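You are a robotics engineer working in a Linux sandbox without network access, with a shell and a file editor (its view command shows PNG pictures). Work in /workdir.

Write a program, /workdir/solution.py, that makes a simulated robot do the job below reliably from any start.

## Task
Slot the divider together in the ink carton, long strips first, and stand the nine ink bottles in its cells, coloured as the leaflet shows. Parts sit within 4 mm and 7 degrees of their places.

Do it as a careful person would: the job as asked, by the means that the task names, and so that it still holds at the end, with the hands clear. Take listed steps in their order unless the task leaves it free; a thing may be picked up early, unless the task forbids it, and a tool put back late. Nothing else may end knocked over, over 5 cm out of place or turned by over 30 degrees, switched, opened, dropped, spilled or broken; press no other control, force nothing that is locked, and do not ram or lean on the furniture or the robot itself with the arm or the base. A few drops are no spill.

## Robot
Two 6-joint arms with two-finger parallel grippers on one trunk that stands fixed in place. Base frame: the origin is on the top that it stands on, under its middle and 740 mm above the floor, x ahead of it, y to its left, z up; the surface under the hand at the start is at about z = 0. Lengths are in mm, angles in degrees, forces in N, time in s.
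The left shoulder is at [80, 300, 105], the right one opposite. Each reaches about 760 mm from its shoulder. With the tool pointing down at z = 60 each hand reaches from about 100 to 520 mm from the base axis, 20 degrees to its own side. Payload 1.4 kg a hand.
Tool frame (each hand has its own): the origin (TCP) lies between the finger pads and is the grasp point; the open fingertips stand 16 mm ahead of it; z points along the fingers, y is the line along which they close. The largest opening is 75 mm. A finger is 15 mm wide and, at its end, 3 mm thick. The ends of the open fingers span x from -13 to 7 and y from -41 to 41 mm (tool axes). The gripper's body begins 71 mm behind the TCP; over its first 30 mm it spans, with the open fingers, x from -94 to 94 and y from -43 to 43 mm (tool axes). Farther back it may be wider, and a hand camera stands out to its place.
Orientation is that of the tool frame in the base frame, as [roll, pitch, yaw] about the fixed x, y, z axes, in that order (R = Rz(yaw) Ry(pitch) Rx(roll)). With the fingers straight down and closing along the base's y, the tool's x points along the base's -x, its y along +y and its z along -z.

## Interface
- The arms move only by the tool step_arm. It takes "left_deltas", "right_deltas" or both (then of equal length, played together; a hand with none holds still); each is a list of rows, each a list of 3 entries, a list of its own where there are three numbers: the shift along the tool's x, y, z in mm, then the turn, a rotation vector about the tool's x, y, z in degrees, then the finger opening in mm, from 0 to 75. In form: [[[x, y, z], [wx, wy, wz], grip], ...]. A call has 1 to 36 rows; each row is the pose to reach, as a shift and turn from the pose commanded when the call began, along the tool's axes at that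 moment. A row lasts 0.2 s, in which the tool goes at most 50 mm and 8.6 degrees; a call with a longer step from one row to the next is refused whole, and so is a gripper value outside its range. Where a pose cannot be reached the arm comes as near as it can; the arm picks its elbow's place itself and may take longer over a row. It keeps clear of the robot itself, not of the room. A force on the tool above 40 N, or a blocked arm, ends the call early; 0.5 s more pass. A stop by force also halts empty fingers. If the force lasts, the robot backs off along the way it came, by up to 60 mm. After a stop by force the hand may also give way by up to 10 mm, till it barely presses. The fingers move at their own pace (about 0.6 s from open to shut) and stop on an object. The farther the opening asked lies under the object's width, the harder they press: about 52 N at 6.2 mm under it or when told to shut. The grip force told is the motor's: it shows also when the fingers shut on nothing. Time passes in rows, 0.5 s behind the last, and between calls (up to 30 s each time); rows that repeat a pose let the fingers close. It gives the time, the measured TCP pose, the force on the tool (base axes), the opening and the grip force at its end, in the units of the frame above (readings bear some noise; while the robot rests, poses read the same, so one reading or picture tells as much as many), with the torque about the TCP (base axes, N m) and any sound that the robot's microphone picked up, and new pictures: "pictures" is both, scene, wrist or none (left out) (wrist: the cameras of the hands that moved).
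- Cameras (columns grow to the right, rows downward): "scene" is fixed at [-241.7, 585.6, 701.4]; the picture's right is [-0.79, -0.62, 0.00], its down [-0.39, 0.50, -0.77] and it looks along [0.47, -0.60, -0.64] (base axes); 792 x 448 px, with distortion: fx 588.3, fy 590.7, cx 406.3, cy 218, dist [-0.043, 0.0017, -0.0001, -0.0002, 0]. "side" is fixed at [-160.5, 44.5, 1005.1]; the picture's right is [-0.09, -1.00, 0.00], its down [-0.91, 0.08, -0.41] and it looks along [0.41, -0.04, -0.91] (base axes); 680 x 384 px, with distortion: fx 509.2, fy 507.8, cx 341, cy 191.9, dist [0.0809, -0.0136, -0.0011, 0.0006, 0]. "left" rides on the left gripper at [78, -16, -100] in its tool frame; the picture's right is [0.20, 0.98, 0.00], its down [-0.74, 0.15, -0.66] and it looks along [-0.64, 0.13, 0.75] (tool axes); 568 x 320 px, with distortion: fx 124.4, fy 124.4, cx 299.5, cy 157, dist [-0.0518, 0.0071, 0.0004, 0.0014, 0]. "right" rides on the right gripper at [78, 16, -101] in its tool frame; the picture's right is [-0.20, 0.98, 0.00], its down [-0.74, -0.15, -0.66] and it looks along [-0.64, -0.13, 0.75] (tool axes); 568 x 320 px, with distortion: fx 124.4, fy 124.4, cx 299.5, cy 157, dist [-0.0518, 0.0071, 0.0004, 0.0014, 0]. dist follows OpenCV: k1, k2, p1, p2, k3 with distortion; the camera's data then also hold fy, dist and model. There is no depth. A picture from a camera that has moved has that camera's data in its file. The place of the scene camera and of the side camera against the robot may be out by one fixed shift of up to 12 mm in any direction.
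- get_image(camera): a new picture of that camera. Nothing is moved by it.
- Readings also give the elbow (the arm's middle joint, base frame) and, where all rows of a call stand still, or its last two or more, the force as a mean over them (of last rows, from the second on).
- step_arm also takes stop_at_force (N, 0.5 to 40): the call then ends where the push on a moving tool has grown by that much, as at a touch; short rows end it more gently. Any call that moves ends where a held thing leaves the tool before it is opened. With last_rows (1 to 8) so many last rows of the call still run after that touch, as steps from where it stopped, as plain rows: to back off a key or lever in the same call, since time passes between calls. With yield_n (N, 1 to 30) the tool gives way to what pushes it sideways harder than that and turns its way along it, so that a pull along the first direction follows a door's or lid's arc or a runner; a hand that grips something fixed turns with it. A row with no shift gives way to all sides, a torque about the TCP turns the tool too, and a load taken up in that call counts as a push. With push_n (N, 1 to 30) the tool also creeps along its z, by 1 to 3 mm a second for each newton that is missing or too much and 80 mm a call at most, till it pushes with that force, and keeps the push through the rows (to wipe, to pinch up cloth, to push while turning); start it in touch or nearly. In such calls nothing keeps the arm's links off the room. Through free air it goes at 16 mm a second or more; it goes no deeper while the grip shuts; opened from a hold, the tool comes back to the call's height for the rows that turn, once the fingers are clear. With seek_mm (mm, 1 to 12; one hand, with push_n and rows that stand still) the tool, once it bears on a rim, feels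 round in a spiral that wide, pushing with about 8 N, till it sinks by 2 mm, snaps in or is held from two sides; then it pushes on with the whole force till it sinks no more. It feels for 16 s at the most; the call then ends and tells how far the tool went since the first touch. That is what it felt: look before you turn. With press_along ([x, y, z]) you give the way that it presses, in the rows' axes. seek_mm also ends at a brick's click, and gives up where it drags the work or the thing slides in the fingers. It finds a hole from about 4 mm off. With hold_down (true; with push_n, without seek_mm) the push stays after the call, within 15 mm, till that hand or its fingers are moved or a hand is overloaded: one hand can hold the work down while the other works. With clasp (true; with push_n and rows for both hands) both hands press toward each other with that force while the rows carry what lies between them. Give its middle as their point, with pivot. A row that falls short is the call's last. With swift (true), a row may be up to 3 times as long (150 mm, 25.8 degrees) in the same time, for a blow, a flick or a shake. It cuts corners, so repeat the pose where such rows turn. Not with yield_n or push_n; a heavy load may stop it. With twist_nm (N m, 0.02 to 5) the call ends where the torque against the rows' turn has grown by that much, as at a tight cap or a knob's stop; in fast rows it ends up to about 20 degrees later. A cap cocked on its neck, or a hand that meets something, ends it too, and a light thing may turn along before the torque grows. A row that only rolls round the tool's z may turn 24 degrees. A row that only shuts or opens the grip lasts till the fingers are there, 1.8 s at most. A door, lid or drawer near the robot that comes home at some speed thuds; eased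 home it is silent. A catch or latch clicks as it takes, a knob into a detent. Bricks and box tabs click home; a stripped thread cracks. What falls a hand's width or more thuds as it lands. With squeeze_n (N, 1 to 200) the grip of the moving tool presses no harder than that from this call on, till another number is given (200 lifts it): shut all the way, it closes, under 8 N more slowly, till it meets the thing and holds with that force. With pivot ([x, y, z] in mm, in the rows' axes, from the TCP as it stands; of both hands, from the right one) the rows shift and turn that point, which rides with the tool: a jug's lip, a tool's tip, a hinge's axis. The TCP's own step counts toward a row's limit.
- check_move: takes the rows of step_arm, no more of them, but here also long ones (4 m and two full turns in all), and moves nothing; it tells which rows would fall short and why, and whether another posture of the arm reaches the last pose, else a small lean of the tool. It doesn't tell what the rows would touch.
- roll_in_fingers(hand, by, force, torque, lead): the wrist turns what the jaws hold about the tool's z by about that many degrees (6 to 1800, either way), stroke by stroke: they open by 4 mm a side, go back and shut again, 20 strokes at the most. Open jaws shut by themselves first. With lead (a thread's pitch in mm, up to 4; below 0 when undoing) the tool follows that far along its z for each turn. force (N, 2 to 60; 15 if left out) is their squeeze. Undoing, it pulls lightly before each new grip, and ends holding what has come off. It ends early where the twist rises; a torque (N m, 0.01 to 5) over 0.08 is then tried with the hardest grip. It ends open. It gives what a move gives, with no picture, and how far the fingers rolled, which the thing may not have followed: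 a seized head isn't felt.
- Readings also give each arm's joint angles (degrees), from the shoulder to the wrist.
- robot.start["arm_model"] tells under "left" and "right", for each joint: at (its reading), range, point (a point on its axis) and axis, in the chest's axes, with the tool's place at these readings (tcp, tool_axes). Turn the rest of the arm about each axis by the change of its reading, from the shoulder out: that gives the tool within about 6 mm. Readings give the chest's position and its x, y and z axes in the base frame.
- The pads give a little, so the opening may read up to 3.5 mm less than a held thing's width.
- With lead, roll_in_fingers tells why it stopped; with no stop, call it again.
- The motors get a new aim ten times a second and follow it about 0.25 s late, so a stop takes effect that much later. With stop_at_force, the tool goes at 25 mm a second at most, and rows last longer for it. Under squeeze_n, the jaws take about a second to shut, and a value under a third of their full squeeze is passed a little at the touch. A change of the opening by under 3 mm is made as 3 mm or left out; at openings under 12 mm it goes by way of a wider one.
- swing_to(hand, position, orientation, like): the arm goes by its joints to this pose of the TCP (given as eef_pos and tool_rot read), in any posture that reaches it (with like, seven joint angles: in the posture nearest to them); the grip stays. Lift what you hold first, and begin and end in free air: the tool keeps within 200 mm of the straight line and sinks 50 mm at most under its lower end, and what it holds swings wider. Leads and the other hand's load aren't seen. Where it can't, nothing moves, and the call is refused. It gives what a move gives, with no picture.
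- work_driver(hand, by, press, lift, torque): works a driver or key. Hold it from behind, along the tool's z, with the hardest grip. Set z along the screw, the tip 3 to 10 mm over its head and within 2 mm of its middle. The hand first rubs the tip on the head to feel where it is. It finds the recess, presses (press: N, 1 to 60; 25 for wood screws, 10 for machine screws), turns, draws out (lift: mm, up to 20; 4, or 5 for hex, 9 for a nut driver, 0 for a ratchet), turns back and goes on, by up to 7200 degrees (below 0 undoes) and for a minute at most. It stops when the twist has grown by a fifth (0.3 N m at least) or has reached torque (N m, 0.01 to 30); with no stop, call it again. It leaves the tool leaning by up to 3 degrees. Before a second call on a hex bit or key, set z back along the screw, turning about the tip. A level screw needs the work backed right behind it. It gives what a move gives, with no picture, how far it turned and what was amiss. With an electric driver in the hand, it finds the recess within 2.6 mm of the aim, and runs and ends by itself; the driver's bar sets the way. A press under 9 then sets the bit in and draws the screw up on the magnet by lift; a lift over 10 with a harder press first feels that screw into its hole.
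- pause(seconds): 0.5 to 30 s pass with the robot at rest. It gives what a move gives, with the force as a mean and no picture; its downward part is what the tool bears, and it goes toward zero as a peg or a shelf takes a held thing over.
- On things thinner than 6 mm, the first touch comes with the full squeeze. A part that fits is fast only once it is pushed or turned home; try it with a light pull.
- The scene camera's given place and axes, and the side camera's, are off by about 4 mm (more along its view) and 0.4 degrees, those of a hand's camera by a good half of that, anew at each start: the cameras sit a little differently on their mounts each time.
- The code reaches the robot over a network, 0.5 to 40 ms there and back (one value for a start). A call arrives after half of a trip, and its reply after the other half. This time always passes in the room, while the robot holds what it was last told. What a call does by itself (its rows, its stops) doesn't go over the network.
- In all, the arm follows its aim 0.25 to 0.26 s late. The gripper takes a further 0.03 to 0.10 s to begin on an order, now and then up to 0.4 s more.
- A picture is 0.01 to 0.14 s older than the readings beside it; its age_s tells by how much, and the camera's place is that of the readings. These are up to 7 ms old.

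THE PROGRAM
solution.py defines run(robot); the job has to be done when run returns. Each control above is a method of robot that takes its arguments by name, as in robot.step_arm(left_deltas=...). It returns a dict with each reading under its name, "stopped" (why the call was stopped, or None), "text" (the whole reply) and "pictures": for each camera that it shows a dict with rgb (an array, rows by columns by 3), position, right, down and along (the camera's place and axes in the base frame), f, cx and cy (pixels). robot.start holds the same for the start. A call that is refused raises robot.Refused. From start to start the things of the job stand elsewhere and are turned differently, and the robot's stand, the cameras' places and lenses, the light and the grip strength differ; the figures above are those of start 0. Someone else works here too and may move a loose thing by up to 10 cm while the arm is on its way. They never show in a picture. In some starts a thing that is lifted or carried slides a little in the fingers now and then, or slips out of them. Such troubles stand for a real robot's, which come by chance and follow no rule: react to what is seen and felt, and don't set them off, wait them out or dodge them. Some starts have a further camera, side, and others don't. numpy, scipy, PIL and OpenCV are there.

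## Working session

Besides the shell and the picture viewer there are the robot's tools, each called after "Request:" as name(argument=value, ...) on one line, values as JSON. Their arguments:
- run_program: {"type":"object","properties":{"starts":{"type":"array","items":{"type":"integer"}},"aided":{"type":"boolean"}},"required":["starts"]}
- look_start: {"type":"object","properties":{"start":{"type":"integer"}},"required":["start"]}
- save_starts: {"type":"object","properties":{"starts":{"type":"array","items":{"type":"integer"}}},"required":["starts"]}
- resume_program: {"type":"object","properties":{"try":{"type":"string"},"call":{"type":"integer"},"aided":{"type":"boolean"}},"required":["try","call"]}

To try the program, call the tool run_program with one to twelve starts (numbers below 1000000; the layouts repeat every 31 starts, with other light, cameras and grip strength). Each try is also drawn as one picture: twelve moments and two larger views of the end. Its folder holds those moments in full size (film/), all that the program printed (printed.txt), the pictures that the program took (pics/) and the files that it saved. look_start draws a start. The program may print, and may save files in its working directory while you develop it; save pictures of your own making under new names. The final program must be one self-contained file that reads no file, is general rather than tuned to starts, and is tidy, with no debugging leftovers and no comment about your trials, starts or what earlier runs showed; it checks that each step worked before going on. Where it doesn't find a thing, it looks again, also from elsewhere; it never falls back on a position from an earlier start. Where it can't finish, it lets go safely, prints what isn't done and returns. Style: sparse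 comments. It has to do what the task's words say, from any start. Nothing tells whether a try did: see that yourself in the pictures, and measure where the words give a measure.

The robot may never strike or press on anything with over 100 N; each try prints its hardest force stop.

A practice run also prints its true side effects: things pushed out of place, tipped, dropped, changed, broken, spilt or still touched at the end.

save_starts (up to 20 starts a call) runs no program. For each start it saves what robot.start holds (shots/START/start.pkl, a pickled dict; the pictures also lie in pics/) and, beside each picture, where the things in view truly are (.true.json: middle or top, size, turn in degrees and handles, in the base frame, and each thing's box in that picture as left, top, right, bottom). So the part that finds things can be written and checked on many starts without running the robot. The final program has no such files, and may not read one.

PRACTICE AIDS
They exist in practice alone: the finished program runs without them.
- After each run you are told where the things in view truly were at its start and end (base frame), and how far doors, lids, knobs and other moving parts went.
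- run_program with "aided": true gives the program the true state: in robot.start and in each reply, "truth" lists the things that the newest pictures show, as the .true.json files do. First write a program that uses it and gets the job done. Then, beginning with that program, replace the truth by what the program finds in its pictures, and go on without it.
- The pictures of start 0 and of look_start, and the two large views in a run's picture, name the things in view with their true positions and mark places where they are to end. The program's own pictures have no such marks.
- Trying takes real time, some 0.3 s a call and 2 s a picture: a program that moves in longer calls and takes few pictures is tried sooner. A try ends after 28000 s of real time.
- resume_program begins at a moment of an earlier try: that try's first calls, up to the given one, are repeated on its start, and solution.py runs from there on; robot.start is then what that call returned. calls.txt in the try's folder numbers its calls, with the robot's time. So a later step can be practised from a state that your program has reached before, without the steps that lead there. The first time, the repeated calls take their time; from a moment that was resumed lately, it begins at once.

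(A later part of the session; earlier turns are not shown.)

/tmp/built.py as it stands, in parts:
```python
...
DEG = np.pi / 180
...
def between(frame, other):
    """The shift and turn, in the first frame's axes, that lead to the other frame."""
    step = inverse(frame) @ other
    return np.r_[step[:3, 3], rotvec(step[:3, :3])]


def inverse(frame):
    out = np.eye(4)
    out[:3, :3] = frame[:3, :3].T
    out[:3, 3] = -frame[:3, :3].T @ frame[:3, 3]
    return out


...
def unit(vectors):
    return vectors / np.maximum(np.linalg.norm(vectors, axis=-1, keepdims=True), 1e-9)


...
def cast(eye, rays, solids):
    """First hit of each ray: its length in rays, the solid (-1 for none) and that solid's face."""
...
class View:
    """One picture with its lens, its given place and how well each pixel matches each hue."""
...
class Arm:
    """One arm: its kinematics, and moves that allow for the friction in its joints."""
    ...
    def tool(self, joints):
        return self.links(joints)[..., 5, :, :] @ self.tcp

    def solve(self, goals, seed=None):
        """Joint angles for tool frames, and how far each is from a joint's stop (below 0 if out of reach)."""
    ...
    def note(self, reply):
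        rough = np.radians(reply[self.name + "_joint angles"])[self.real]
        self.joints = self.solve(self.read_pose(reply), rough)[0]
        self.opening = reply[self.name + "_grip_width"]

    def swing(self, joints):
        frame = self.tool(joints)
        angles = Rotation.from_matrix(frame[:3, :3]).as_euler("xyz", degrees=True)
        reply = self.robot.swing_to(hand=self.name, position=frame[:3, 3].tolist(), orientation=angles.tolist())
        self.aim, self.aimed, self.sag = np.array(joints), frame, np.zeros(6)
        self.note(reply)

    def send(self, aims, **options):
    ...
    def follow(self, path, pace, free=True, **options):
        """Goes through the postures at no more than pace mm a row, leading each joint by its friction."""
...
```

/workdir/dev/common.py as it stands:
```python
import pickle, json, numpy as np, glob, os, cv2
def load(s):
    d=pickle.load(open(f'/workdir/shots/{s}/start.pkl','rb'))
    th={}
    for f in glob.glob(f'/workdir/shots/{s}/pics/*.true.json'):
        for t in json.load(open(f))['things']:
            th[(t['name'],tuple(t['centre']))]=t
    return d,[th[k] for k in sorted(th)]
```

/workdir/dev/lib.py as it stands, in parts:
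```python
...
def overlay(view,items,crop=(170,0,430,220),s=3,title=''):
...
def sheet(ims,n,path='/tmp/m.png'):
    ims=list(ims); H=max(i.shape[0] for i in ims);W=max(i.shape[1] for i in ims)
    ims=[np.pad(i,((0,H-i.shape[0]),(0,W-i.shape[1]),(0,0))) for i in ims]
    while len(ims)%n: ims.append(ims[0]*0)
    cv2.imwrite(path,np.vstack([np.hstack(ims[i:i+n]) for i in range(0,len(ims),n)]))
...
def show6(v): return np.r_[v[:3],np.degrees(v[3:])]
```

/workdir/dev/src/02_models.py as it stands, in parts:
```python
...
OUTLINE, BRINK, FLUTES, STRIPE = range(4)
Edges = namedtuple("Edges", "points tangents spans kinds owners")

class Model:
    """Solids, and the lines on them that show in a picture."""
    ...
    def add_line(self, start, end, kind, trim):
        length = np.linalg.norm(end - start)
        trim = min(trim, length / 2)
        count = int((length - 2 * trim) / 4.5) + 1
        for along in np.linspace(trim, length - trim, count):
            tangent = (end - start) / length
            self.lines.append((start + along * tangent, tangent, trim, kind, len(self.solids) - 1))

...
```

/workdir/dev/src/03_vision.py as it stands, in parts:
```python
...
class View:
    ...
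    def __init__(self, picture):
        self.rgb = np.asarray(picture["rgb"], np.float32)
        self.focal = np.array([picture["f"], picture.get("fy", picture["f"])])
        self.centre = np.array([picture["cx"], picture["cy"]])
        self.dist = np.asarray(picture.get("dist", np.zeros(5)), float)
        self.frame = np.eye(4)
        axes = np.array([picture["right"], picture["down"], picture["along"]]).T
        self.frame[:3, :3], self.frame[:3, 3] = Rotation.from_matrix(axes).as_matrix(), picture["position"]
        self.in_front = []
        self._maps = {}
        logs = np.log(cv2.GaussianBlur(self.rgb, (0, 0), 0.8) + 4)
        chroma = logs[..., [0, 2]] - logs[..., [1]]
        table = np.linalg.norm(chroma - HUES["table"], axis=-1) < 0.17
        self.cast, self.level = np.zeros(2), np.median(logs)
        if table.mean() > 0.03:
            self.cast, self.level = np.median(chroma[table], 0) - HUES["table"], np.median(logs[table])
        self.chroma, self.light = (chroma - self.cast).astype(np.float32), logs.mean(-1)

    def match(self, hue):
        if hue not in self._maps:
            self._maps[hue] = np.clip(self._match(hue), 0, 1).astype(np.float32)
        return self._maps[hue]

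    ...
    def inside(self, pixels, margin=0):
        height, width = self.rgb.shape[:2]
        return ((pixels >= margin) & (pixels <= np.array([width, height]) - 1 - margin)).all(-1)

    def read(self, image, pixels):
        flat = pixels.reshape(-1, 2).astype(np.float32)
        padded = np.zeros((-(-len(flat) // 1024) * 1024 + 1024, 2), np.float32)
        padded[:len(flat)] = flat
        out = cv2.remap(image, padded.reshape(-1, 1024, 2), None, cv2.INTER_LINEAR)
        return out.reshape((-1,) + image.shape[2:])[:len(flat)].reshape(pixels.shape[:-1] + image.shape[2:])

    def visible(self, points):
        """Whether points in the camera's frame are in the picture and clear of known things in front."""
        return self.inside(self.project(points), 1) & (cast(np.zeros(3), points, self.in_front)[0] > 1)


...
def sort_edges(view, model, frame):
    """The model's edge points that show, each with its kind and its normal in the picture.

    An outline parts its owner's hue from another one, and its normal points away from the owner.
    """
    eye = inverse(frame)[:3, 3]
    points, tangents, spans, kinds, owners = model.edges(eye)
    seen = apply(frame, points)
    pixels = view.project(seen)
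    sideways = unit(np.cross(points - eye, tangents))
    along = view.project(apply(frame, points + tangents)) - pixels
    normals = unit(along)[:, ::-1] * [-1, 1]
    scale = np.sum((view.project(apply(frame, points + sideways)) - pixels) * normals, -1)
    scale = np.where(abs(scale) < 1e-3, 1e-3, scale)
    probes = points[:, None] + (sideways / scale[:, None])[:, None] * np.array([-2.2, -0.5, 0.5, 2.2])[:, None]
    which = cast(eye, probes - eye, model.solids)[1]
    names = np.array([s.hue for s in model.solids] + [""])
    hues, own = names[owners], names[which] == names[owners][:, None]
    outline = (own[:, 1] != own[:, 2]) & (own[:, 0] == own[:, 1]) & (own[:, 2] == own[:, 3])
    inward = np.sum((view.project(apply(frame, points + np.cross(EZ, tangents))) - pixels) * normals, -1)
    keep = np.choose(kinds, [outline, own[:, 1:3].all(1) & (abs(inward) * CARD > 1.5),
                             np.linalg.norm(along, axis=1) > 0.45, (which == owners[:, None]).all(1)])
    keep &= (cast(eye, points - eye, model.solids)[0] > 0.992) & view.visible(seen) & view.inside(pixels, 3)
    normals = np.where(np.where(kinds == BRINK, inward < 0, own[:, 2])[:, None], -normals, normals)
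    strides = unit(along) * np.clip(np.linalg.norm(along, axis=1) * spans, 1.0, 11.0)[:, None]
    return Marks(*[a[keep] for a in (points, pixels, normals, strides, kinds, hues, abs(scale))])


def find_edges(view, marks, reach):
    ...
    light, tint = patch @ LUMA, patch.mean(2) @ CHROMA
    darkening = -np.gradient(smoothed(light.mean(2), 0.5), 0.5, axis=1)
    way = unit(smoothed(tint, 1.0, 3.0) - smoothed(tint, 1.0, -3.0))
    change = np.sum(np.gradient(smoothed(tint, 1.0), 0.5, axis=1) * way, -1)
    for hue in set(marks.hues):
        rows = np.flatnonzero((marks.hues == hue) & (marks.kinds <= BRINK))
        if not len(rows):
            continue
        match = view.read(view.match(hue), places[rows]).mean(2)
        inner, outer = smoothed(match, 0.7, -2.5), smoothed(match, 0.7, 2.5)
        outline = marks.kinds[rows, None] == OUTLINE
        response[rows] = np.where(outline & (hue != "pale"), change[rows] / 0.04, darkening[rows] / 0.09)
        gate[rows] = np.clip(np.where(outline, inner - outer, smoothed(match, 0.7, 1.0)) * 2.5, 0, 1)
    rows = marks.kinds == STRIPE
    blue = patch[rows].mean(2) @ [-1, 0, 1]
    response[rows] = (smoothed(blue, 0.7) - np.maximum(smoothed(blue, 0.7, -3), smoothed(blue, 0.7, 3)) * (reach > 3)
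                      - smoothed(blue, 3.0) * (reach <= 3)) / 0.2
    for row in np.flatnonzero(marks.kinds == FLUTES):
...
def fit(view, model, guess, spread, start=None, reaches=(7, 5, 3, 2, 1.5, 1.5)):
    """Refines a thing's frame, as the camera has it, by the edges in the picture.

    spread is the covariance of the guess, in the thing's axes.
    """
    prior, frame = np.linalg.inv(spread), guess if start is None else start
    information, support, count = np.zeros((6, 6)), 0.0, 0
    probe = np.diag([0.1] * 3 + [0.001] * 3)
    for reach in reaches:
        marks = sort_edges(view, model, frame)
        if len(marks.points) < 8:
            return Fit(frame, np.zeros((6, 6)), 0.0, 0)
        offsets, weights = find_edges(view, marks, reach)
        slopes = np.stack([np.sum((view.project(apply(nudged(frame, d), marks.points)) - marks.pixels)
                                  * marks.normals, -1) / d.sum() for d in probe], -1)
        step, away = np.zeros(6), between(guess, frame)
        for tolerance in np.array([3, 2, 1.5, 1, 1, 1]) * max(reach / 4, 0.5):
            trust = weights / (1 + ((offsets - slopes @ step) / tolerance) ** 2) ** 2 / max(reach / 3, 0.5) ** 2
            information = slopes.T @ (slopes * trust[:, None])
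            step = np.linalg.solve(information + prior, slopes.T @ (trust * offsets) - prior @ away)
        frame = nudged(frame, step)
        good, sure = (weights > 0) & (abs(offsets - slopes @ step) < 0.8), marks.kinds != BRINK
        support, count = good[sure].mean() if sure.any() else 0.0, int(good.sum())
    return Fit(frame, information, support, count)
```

Request:
run_program(starts=[14,9])

```text
start 14: the program ran to its end; ended at 116 s after 156 calls; force stops 0; side effects: none; picture: runs/010_start14/film.png
truly, at the start (base frame, mm): ink carton middle [244.0, -81.0, 25.0], turned -79.0 degrees; long divider strip middle [210.0, 148.0, 33.0], turned -86.0 degrees; short divider strip middle [298.0, 154.0, 33.0], turned -86.0 degrees; long divider strip middle [254.0, 151.0, 33.0], turned -86.0 degrees; short divider strip middle [342.0, 157.0, 33.0], turned -86.0 degrees; red ink bottle middle [402.0, -389.0, 40.0], turned -120.0 degrees; green ink bottle middle [255.0, -237.0, 40.0], turned -96.0 degrees; blue ink bottle middle [329.0, -374.0, 40.0], turned 32.0 degrees; green ink bottle middle [397.0, -95.0, 40.0], turned -11.0 degrees; yellow ink bottle middle [406.0, -305.0, 40.0], turned -124.0 degrees; green ink bottle middle [112.0, -126.0, 40.0], turned 168.0 degrees; blue ink bottle middle [63.0, 83.0, 40.0], turned -26.0 degrees; green ink bottle middle [388.0, -200.0, 40.0], turned -118.0 degrees; red ink bottle middle [93.0, -2.0, 40.0], turned -24.0 degrees; red plug middle [303.0, 302.0, 7.0], turned -90.0 degrees; red plug middle [303.0, 388.0, 7.0], turned -90.0 degrees
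truly, at the end (base frame, mm): ink carton middle [244.0, -81.0, 25.0], turned -79.0 degrees; long divider strip middle [210.0, 148.0, 33.0], turned -86.0 degrees; short divider strip middle [298.0, 154.0, 33.0], turned -86.0 degrees; long divider strip middle [254.0, 151.0, 33.0], turned -86.0 degrees; short divider strip middle [342.0, 157.0, 33.0], turned -86.0 degrees; red ink bottle middle [402.0, -389.0, 40.0], turned -120.0 degrees; green ink bottle middle [255.0, -237.0, 40.0], turned -96.0 degrees; blue ink bottle middle [329.0, -374.0, 40.0], turned 32.0 degrees; green ink bottle middle [397.0, -95.0, 40.0], turned -11.0 degrees; yellow ink bottle middle [406.0, -305.0, 40.0], turned -124.0 degrees; green ink bottle middle [112.0, -126.0, 40.0], turned 168.0 degrees; blue ink bottle middle [63.0, 83.0, 40.0], turned -26.0 degrees; green ink bottle middle [388.0, -200.0, 40.0], turned -118.0 degrees; red ink bottle middle [93.0, -2.0, 40.0], turned -24.0 degrees; red plug middle [303.0, 302.0, 7.0], turned -90.0 degrees; strip stand middle [276.0, 153.0, 11.0], turned -86.0 degrees

start 9: the program ran to its end; ended at 120 s after 156 calls; force stops 0; side effects: none; picture: runs/010_start9/film.png
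truly, at the start (base frame, mm): ink carton middle [258.0, 50.0, 25.0], turned -90.0 degrees; long divider strip middle [208.0, 292.0, 33.0], turned -98.0 degrees; short divider strip middle [295.0, 279.0, 33.0], turned -98.0 degrees; long divider strip middle [252.0, 285.0, 33.0], turned -98.0 degrees; short divider strip middle [339.0, 272.0, 33.0], turned -98.0 degrees; red ink bottle middle [386.0, 54.0, 40.0], turned 22.0 degrees; green ink bottle middle [134.0, 117.0, 40.0], turned 136.0 degrees; blue ink bottle middle [326.0, -214.0, 40.0], turned -87.0 degrees; green ink bottle middle [408.0, -86.0, 40.0], turned -77.0 degrees; yellow ink bottle middle [449.0, -271.0, 40.0], turned 10.0 degrees; green ink bottle middle [115.0, -45.0, 40.0], turned 164.0 degrees; blue ink bottle middle [215.0, -170.0, 40.0], turned -119.0 degrees; green ink bottle middle [281.0, -81.0, 40.0], turned -7.0 degrees; red ink bottle middle [228.0, -265.0, 40.0], turned 18.0 degrees; strip stand middle [273.0, 282.0, 11.0], turned -98.0 degrees; red plug middle [303.0, 402.0, 7.0], turned -90.0 degrees
truly, at the end (base frame, mm): ink carton middle [258.0, 50.0, 25.0], turned -90.0 degrees; long divider strip middle [208.0, 292.0, 33.0], turned -98.0 degrees; short divider strip middle [295.0, 279.0, 33.0], turned -98.0 degrees; long divider strip middle [252.0, 285.0, 33.0], turned -98.0 degrees; short divider strip middle [339.0, 272.0, 33.0], turned -98.0 degrees; red ink bottle middle [386.0, 54.0, 40.0], turned 22.0 degrees; green ink bottle middle [134.0, 117.0, 40.0], turned 136.0 degrees; blue ink bottle middle [326.0, -214.0, 40.0], turned -87.0 degrees; green ink bottle middle [408.0, -86.0, 40.0], turned -77.0 degrees; yellow ink bottle middle [449.0, -271.0, 40.0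], turned 10.0 degrees; green ink bottle middle [115.0, -45.0, 40.0], turned 164.0 degrees; blue ink bottle middle [215.0, -170.0, 40.0], turned -119.0 degrees; green ink bottle middle [281.0, -81.0, 40.0], turned -7.0 degrees; red ink bottle middle [228.0, -265.0, 40.0], turned 18.0 degrees; strip stand middle [273.0, 282.0, 11.0], turned -98.0 degrees; red plug middle [303.0, 402.0, 7.0], turned -90.0 degrees
```

```bash
cd /workdir/dev; cat > z.py <<'E'
import pickle,numpy as np
np.set_printoptions(suppress=True,linewidth=200,precision=2)
L=pickle.load(open('../runs/010_start14/log.pkl','rb'))
print(np.c_[L['left'][:36,0,0],L['left'][:36,1],L['right'][:36,1]])
from scipy.optimize import least_squares
for s in (14,9):
  L=pickle.load(open(f'../runs/010_start{s}/log.pkl','rb'))
  for h in L:
    A,Q=L[h][:,0],L[h][:,1]; out=[]
    for j in range(6):
        def res(x):
            q=Q[:-1,j]; a=A[1:,j]-x[0]; p=np.clip(q,a-x[1],a+x[1]); return q+(p-q)*x[2]+x[3]*(a-q)-Q[1:,j]
        r=least_squares(res,[0,.5,1,0]); out.append(np.r_[r.x,r.fun.std()])
    print(s,h); print(np.array(out).T)
E
python3 z.py
```

```text
[[-1.5  -1.09 -0.64 -1.06 -0.08 -0.58 -0.88 -0.8  -0.65 -0.84 -0.25 -0.76 -0.51]
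 [-1.5  -1.15 -0.63 -1.09 -0.08 -0.74 -1.03 -0.98 -0.67 -0.82 -0.38 -1.14 -0.78]
 [-1.3  -1.16 -0.67 -0.97 -0.57 -0.88 -1.06 -0.98 -0.66 -0.87 -0.43 -1.06 -0.87]
 [-1.1  -1.11 -0.62 -1.05 -0.55 -0.86 -1.01 -0.98 -0.66 -0.87 -0.43 -1.06 -0.87]
 [-0.9  -0.87 -0.6  -1.13 -0.48 -0.75 -0.98 -0.75 -0.72 -0.74 -0.48 -0.95 -0.85]
 [-0.7  -0.85 -0.62 -1.08 -0.5  -0.74 -0.96 -0.67 -0.73 -0.71 -0.51 -0.92 -0.78]
 [-0.5  -0.84 -0.63 -1.07 -0.5  -0.77 -1.04 -0.68 -0.64 -0.8  -0.4  -0.94 -0.78]
 [-0.3  -0.6  -0.57 -1.08 -0.45 -0.66 -0.72 -0.65 -0.65 -0.77 -0.41 -0.83 -0.75]
 [-0.1  -0.29 -0.6  -1.07 -0.43 -0.66 -0.71 -0.34 -0.54 -0.86 -0.4  -0.52 -0.46]
 [ 0.1  -0.04 -0.58 -0.78 -0.42 -0.45 -0.55 -0.16 -0.46 -0.72 -0.41 -0.46 -0.47]
 [ 0.3   0.03 -0.54 -0.2  -0.31 -0.35 -0.45 -0.14  0.08 -0.73 -0.12 -0.35 -0.3 ]
 [ 0.5   0.23 -0.46 -0.04 -0.35 -0.24 -0.34 -0.02  0.05 -0.39 -0.12 -0.23 -0.08]
 [ 0.7   0.43 -0.37  0.23 -0.2  -0.02  0.26  0.47  0.07 -0.09  0.07  0.43  0.31]
 [ 0.9   0.81 -0.08  0.29  0.13  0.43  0.47  0.5   0.22  0.43  0.19  0.39  0.4 ]
 [ 1.1   0.78  0.23  0.43  0.31  0.5   0.48  0.62  0.44  0.42  0.59  0.42  0.54]
 [ 1.3   0.99  0.28  0.89  0.42  0.69  0.81  1.09  0.53  0.44  0.56  0.93  0.89]
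 [ 1.5   0.99  0.49  1.09  0.52  0.69  0.84  1.39  0.82  0.5   1.07  1.2   1.04]
 [ 1.5   1.02  0.47  1.14  0.49  0.7   0.86  1.35  0.87  0.46  1.14  1.1   1.1 ]
 [ 1.5   1.02  0.47  1.16  0.47  0.7   0.86  1.37  0.87  0.48  1.12  1.11  1.12]
 [ 1.5   1.04  0.7   1.09  0.51  0.67  0.9   1.37  0.85  0.53  1.1   1.11  1.12]
 [ 1.5   1.04  0.68  1.13  0.49  0.67  0.9   1.37  0.85  0.53  1.1   1.11  1.12]
 [ 1.3   1.08  0.75  1.06  0.71  0.74  0.94  1.23  0.95  0.45  1.17  1.08  1.09]
 [ 1.1   1.06  0.74  1.06  0.71  0.74  0.93  1.16  0.95  0.52  1.1   1.09  1.12]
 [ 0.9   0.99  0.74  1.07  0.69  0.62  0.86  1.15  0.88  0.59  1.01  1.1   1.1 ]
 [ 0.7   0.87  0.71  1.1   0.69  0.61  0.84  1.04  0.87  0.58  1.    0.97  1.  ]
 [ 0.5   0.8   0.78  0.95  0.76  0.62  0.87  0.9   0.92  0.48  1.06  0.99  1.05]
 [ 0.3   0.71  0.68  1.08  0.62  0.54  0.87  0.6   0.87  0.52  1.02  0.67  0.67]
 [ 0.1   0.4   0.65  1.12  0.41  0.49  0.57  0.52  0.89  0.46  1.04  0.58  0.7 ]
 [-0.1   0.15  0.6   1.06  0.3   0.35  0.31  0.3   0.86  0.37  0.95  0.42  0.38]
 [-0.3   0.17  0.63  0.75  0.2   0.43  0.31 -0.13  0.89  0.16  0.56  0.11  0.31]
 [-0.5  -0.24  0.61  0.6  -0.07  0.17 -0.1  -0.14  0.49  0.26 -0.06  0.04  0.16]
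 [-0.7  -0.43  0.67 -0.14 -0.03 -0.05 -0.22 -0.32  0.5   0.21 -0.03 -0.16 -0.11]
 [-0.9  -0.71  0.56 -0.23 -0.18 -0.39 -0.5  -0.37  0.32 -0.04 -0.21 -0.24 -0.38]
 [-1.1  -0.86 -0.17 -0.4  -0.49 -0.41 -0.62 -0.66 -0.3  -0.15 -0.52 -0.44 -0.62]
 [-1.3  -1.11 -0.31 -0.52 -0.57 -0.71 -0.78 -0.94 -0.2  -0.44 -0.49 -0.92 -0.89]
 [-1.5  -1.13 -0.31 -0.77 -0.62 -0.67 -0.82 -1.03 -0.36 -0.41 -0.66 -0.96 -0.89]]
14 left
[[ 0.03 -0.13 -0.13  0.06 -0.01  0.08]
 [ 0.62  1.18  1.17  0.89  0.71  0.59]
 [ 0.79  0.86  1.13  0.54  0.58  0.61]
 [ 0.33  0.07  0.15  0.19  0.08  0.11]
 [ 0.14  0.12  0.2   0.18  0.1   0.13]]
14 right
[[-0.02 -0.25  0.04 -0.24 -0.01 -0.03]
 [ 0.65  0.91  0.92  0.9   0.36  0.58]
 [ 0.63  0.7   0.98  0.69  0.83  0.55]
 [ 0.35  0.04  0.06  0.13 -0.12  0.15]
 [ 0.13  0.12  0.15  0.17  0.11  0.11]]
9 left
[[ 0.01 -0.2  -0.02 -0.08  0.04  0.03]
 [ 0.51  0.88  0.77  0.71  0.56  0.77]
 [ 0.72  0.67  0.84  0.71  0.62  0.66]
 [ 0.31  0.02  0.06  0.03  0.02  0.11]
 [ 0.1   0.09  0.16  0.13  0.1   0.12]]
9 right
[[-0.02 -0.21 -0.06 -0.08 -0.01  0.  ]
 [ 0.7   1.12  0.76  0.84  0.71  0.44]
 [ 0.74  1.05  0.85  0.8   0.67  0.66]
 [ 0.37  0.04  0.05  0.05  0.08  0.07]
 [ 0.11  0.1   0.12  0.11  0.1   0.11]]
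```

```bash
cd /workdir/dev; cat > ../solution.py <<'E'
import sys; sys.path.insert(0,'/workdir/dev')
from lib import *
import pickle
def run(robot):
    rng=np.random.default_rng(0); LOG={}
    for h in ('left','right'):
        a=Arm(robot,h); q=a.joints.copy(); q[1]-=15*DEG; q[3]-=5*DEG; a.swing(q); a.grip=30
        q0=np.radians([10,5,95,60,90,10]); a.follow([q0],30); way=np.array([1,1,-1,1,1,1]); B=np.radians([.35,.95,.8,.7,.6,.6])
        for name,back,pat in (('a',.6,[-1,-1,1]),('b',.6,[-1,-1,.3,.65,1]),('c',1.2,[-1,-1,0,.5,1]),('d',.6,[-1,-1,0,.3,.5,.7,.85,1])):
            E=[];J=[]
            for k in range(16):
                g=q0+rng.uniform(-.4,.4,6)*DEG; lo=g-way*(B+back*DEG); hi=g+way*B
                a.send(np.array([lo+(hi-lo)*(p+1)/2 for p in pat])); E.append(a.tool(a.joints)[:3,3]-a.tool(g)[:3,3]); J.append(a.joints-g)
            print(h,name,np.std(E,0),np.degrees(np.std(J,0)),np.degrees(np.mean(J,0)))
E
```

```text
(no output)
```

Request:
run_program(starts=[14], aided=true)

```text
start 14: the program ran to its end; ended at 206 s after 132 calls; force stops 0; side effects: none; picture: runs/011_start14/film.png
truly, at the start (base frame, mm): ink carton middle [244.0, -81.0, 25.0], turned -79.0 degrees; long divider strip middle [210.0, 148.0, 33.0], turned -86.0 degrees; short divider strip middle [298.0, 154.0, 33.0], turned -86.0 degrees; long divider strip middle [254.0, 151.0, 33.0], turned -86.0 degrees; short divider strip middle [342.0, 157.0, 33.0], turned -86.0 degrees; red ink bottle middle [402.0, -389.0, 40.0], turned -120.0 degrees; green ink bottle middle [255.0, -237.0, 40.0], turned -96.0 degrees; blue ink bottle middle [329.0, -374.0, 40.0], turned 32.0 degrees; green ink bottle middle [397.0, -95.0, 40.0],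 turned -11.0 degrees; yellow ink bottle middle [406.0, -305.0, 40.0], turned -124.0 degrees; green ink bottle middle [112.0, -126.0, 40.0], turned 168.0 degrees; blue ink bottle middle [63.0, 83.0, 40.0], turned -26.0 degrees; green ink bottle middle [388.0, -200.0, 40.0], turned -118.0 degrees; red ink bottle middle [93.0, -2.0, 40.0], turned -24.0 degrees; red plug middle [303.0, 302.0, 7.0], turned -90.0 degrees; red plug middle [303.0, 388.0, 7.0], turned -90.0 degrees
truly, at the end (base frame, mm): ink carton middle [244.0, -81.0, 25.0], turned -79.0 degrees; long divider strip middle [210.0, 148.0, 33.0], turned -86.0 degrees; short divider strip middle [298.0, 154.0, 33.0], turned -86.0 degrees; long divider strip middle [254.0, 151.0, 33.0], turned -86.0 degrees; short divider strip middle [342.0, 157.0, 33.0], turned -86.0 degrees; red ink bottle middle [402.0, -389.0, 40.0], turned -120.0 degrees; green ink bottle middle [255.0, -237.0, 40.0], turned -96.0 degrees; blue ink bottle middle [329.0, -374.0, 40.0], turned 32.0 degrees; green ink bottle middle [397.0, -95.0, 40.0], turned -11.0 degrees; yellow ink bottle middle [406.0, -305.0, 40.0], turned -124.0 degrees; green ink bottle middle [112.0, -126.0, 40.0], turned 168.0 degrees; blue ink bottle middle [63.0, 83.0, 40.0], turned -26.0 degrees; green ink bottle middle [388.0, -200.0, 40.0], turned -118.0 degrees; red ink bottle middle [93.0, -2.0, 40.0], turned -24.0 degrees; red plug middle [303.0, 302.0, 7.0], turned -90.0 degrees; strip stand middle [276.0, 153.0, 11.0], turned -86.0 degrees
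left a [0.54 0.9  0.81] [0.17 0.21 0.23 0.2  0.15 0.17] [ 0.13 -0.12  0.4  -0.06  0.04 -0.07]
left b [0.52 0.71 0.65] [0.14 0.16 0.21 0.16 0.14 0.09] [ 0.1   0.22  0.12  0.03 -0.03 -0.05]
left c [0.5  0.69 0.72] [0.15 0.14 0.19 0.16 0.14 0.12] [ 0.03 -0.04  0.62 -0.27 -0.18 -0.19]
left d [0.53 0.58 0.68] [0.09 0.17 0.16 0.14 0.11 0.12] [ 0.08 -0.03  0.46 -0.1  -0.06 -0.09]
right a [0.64 0.49 0.62] [0.09 0.13 0.15 0.13 0.11 0.14] [-0.02 -0.11  0.53 -0.25  0.06 -0.14]
right b [0.71 0.56 0.5 ] [0.11 0.19 0.28 0.19 0.14 0.16] [-0.04  0.17  0.13 -0.03 -0.03 -0.04]
right c [0.8  0.73 0.77] [0.14 0.2  0.32 0.19 0.12 0.22] [-0.14  0.23  0.24 -0.21 -0.16 -0.23]
right d [0.58 0.47 0.68] [0.09 0.12 0.2  0.11 0.15 0.15] [-0.03  0.23  0.06 -0.03 -0.04 -0.07]
```

```bash
cd /workdir/dev; cat > z.py <<'E'
from lib import *
import pickle,types
log=pickle.load(open('../runs/006_start0/log.pkl','rb'))
from common import load
d,t=load(0); a=Arm(types.SimpleNamespace(start=d),'left')
D=[];X=[];Y=[]
for tag,C,r in log[1:]:
    a.note(r); raw=np.radians(r['left_joint angles'])[a.real]; D.append(np.degrees(a.joints-raw))
    if 'left' in r.get('pictures',{}):
        v=View(r['pictures']['left']); X.append(show6(between(a.tool(a.joints)@a.mount,v.frame))); Y.append(show6(between(a.tool(raw)@a.mount,v.frame)))
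print(np.std(D,0),np.mean(D,0)); print(np.mean(X,0),np.std(X,0)); print(np.mean(Y,0),np.std(Y,0))
p=r['pictures']['left']; print(p['position'],p['right'],r['left_eef_pos'],r['left_tool_rot'],r['left_joint angles'])
for tag,C,r in log[1:40]: print(tag,np.degrees(a.solve(C)[0]),r['left_joint angles'])
E
python3 z.py
```

```text
[0.04 0.05 0.06 0.05 0.04 0.05] [-0.    0.01 -0.01 -0.01 -0.   -0.01]
[0.77 0.1  0.12 0.   0.05 0.01] [0.89 0.52 0.44 0.03 0.04 0.04]
[ 0.75  0.13  0.14 -0.    0.06  0.01] [0.91 0.53 0.45 0.05 0.05 0.05]
[243.6 211.3 190.5] [-0.94  0.35  0.  ] [269.8, 288.3, 90.9] [179.7, 0.3, -122.2] [-5.9, -7.7, 0.0, 119.5, 68.2, 90.5, 51.9]
swing [43.08 14.98 93.28 71.74 90.   13.08] [43.4, 16.3, 0.0, 92.4, 72.8, 89.3, 12.0]
j0 [43.38 14.98 93.28 71.74 90.   13.08] [43.5, 16.2, 0.0, 92.7, 72.3, 89.4, 12.6]
j0 [43.68 14.98 93.28 71.74 90.   13.08] [43.7, 16.2, 0.0, 92.7, 72.2, 89.5, 12.8]
j0 [43.98 14.98 93.28 71.74 90.   13.08] [43.7, 16.2, 0.0, 92.7, 72.3, 89.5, 12.8]
j0 [44.28 14.98 93.28 71.74 90.   13.08] [43.9, 16.2, 0.0, 92.7, 72.3, 89.5, 12.8]
j0 [44.58 14.98 93.28 71.74 90.   13.08] [44.2, 16.2, 0.0, 92.7, 72.3, 89.5, 12.7]
j0 [44.28 14.98 93.28 71.74 90.   13.08] [44.2, 16.2, 0.0, 92.7, 72.3, 89.5, 12.7]
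j0 [43.98 14.98 93.28 71.74 90.   13.08] [43.9, 16.2, 0.0, 92.7, 72.3, 89.5, 12.7]
j0 [43.68 14.98 93.28 71.74 90.   13.08] [43.9, 16.2, 0.0, 92.7, 72.3, 89.5, 12.8]
j0 [43.38 14.98 93.28 71.74 90.   13.08] [43.6, 16.2, 0.0, 92.7, 72.3, 89.5, 12.7]
j0 [43.08 14.98 93.28 71.74 90.   13.08] [43.2, 16.2, 0.0, 92.7, 72.3, 89.5, 12.7]
j0 [42.78 14.98 93.28 71.74 90.   13.08] [43.0, 16.2, 0.0, 92.7, 72.3, 89.5, 12.7]
j0 [42.48 14.98 93.28 71.74 90.   13.08] [42.8, 16.2, 0.0, 92.7, 72.3, 89.5, 12.7]
j0 [42.18 14.98 93.28 71.74 90.   13.08] [42.2, 16.2, 0.0, 92.7, 72.3, 89.5, 12.8]
j0 [41.88 14.98 93.28 71.74 90.   13.08] [42.0, 16.2, 0.0, 92.8, 72.2, 89.5, 12.8]
j0 [41.58 14.98 93.28 71.74 90.   13.08] [41.8, 16.2, 0.0, 92.8, 72.2, 89.5, 12.8]
j0 [41.88 14.98 93.28 71.74 90.   13.08] [41.8, 16.2, 0.0, 92.8, 72.2, 89.5, 12.8]
j0 [42.18 14.98 93.28 71.74 90.   13.08] [42.0, 16.2, 0.0, 92.8, 72.2, 89.5, 12.8]
j0 [42.48 14.98 93.28 71.74 90.   13.08] [42.1, 16.1, 0.0, 92.8, 72.3, 89.5, 12.8]
j0 [42.78 14.98 93.28 71.74 90.   13.08] [42.4, 16.1, 0.0, 92.8, 72.3, 89.5, 12.8]
j0 [43.08 14.98 93.28 71.74 90.   13.08] [42.6, 16.1, 0.0, 92.8, 72.3, 89.5, 12.8]
j1 [43.08 15.28 93.28 71.74 90.   13.08] [42.6, 16.1, 0.0, 92.8, 72.2, 89.5, 12.8]
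j1 [43.08 15.58 93.28 71.74 90.   13.08] [42.7, 16.1, 0.0, 92.8, 72.2, 89.5, 12.8]
j1 [43.08 15.88 93.28 71.74 90.   13.08] [42.7, 16.2, 0.0, 92.8, 72.2, 89.5, 12.8]
j1 [43.08 16.18 93.28 71.74 90.   13.08] [42.8, 16.2, 0.0, 92.8, 72.2, 89.5, 12.8]
j1 [43.08 16.48 93.28 71.74 90.   13.08] [42.8, 16.2, 0.0, 92.8, 72.2, 89.5, 12.8]
j1 [43.08 16.18 93.28 71.74 90.   13.08] [42.9, 16.2, 0.0, 92.8, 72.2, 89.5, 12.8]
j1 [43.08 15.88 93.28 71.74 90.   13.08] [42.9, 16.2, 0.0, 92.8, 72.3, 89.5, 12.8]
j1 [43.08 15.58 93.28 71.74 90.   13.08] [42.9, 16.1, 0.0, 92.8, 72.2, 89.5, 12.8]
j1 [43.08 15.28 93.28 71.74 90.   13.08] [42.9, 16.1, 0.0, 92.8, 72.2, 89.5, 12.8]
j1 [43.08 14.98 93.28 71.74 90.   13.08] [42.9, 16.1, 0.0, 92.8, 72.2, 89.5, 12.8]
j1 [43.08 14.68 93.28 71.74 90.   13.08] [42.8, 16.1, 0.0, 92.8, 72.2, 89.5, 12.8]
j1 [43.08 14.38 93.28 71.74 90.   13.08] [42.8, 16.0, 0.0, 92.8, 72.2, 89.5, 12.8]
j1 [43.08 14.08 93.28 71.74 90.   13.08] [42.9, 15.7, 0.0, 92.8, 72.2, 89.6, 12.8]
j1 [43.08 13.78 93.28 71.74 90.   13.08] [42.8, 15.6, 0.0, 92.8, 72.2, 89.5, 12.8]
j1 [43.08 13.48 93.28 71.74 90.   13.08] [42.9, 14.8, 0.0, 92.8, 72.0, 89.6, 12.8]
j1 [43.08 13.78 93.28 71.74 90.   13.08] [42.9, 14.8, 0.0, 92.9, 71.9, 89.6, 12.8]
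j1 [43.08 14.08 93.28 71.74 90.   13.08] [42.9, 14.8, 0.0, 92.9, 71.9, 89.6, 12.8]
j1 [43.08 14.38 93.28 71.74 90.   13.08] [42.9, 14.8, 0.0, 92.9, 71.9, 89.6, 12.8]
```

```bash
cd /workdir/dev; python3 - <<'E'
s=open('src/03_vision.py').read()
s=s.replace('''self.centre = np.array([picture["cx"], picture["cy"]])''','''self.centre = np.array([picture["cx"], picture["cy"]]) - 0.5''')
a=s.index("    inward = np.sum("); b=s.index("    strides = unit(along)")
s=s[:a]+'''    keep = np.choose(kinds, [outline, own.all(1), np.linalg.norm(along, axis=1) > 0.45,
                             (which == owners[:, None]).all(1)])
    keep &= (cast(eye, points - eye, model.solids)[0] > 0.992) & view.visible(seen) & view.inside(pixels, 3)
    normals = np.where(((kinds == BRINK) | own[:, 2])[:, None], -normals, normals)
'''+s[b:]
s=s.replace('''        match = view.read(view.match(hue), places[rows]).mean(2)
''','''        match = view.read(view.match(hue), places[rows]).mean(2) if hue else np.ones((len(rows), len(steps)))
''')
s=s.replace('''        support, count = good[sure].mean() if sure.any() else 0.0, int(good.sum())''','''        support, count = good[sure if sure.any() else ~sure].mean(), int(good.sum())''')
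open('src/03_vision.py','w').write(s)
s=open('src/02_models.py').read()
s+='''

def finger_model(opening):
    """The fingers' outlines as the hand's own camera sees them, in the tool frame."""
    model = Model()
    for side in (-1, 1):
        for line in FINGER_LINES:
            model.add_line(*((np.array(line) + [0, opening / 2, 0]) * [1, side, 1])[::side], BRINK, 2.0)
    return model
'''
s=s.replace('''Edges = namedtuple''','''FINGER_LINES = [((7.7, 1.2, 13), (7.7, 5.8, -12)), ((7.7, 7.6, -18), (7.7, 18.9, -45)), ((-60, 3.3, -40), (-8, 0, 13))]
Edges = namedtuple''')
open('src/02_models.py','w').write(s)
E
cat > z.py <<'E'
from lib import *
from common import load
import types,os
S=sorted(int(x) for x in os.listdir('../shots'))
M=finger_model(75)
for h in ('left','right'):
    X=[];G=[];sup=[];ims=[]
    for s in S:
        d,t=load(s); a=Arm(types.SimpleNamespace(start=d),h); v=View(d['pictures'][h])
        f=fit(v,M,inverse(a.mount),np.diag([2.5,2.5,2.5,.001,.001,.001])**2,reaches=(4,3,2,1.5)); X.append(inverse(f.frame)[:3,3]); G.append(a.mount[:3,3]); sup.append(f.support)
        ims.append(overlay(v,[(M,f.frame)],(200,120,400,230),4))
    X=np.array(X); print(X.mean(0),np.mean(G,0),X.std(0),np.sort(sup)[:10]); print(X[[1,9,14,2,23,13]]-np.mean(G,0))
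    if h=='left': I=[ims[i] for i in np.argsort(sup)[:2]]
sheet(I+[ims[i] for i in np.argsort(sup)[:2]],2)
E
python3 z.py; python3 z2.py | tail -1
```

```text
[  77.72  -16.48 -100.45] [  78.05  -16.06 -100.22] [1.58 2.35 0.58] [0.02 0.04 0.06 0.06 0.06 0.06 0.07 0.07 0.09 0.09]
[[-1.21  1.38 -0.32]
 [-2.46 -3.21  0.15]
 [-1.72 -2.51 -0.06]
 [-0.47  2.91  1.16]
 [-0.25 -3.29  0.12]
 [-1.5   3.6  -0.29]]
[  78.36   16.32 -101.  ] [  78.1    16.22 -100.94] [1.09 1.68 0.39] [0.   0.   0.   0.   0.   0.02 0.02 0.02 0.04 0.04]
[[ 1.02  4.05  0.54]
 [-0.35 -0.01  0.06]
 [ 1.11  0.71  0.44]
 [-1.1  -0.45 -0.32]
 [-0.85 -1.74 -0.29]
 [-0.45 -1.94 -0.33]]
[ 1.35  2.19  1.37 -0.38 -0.46 -0.28] [0.88 0.89 0.46 0.19 0.16 0.18] [ 0.06  0.35 -0.19 -0.21  0.41 -0.67] [0.91 1.33 0.4  0.4  0.38 0.31]
```

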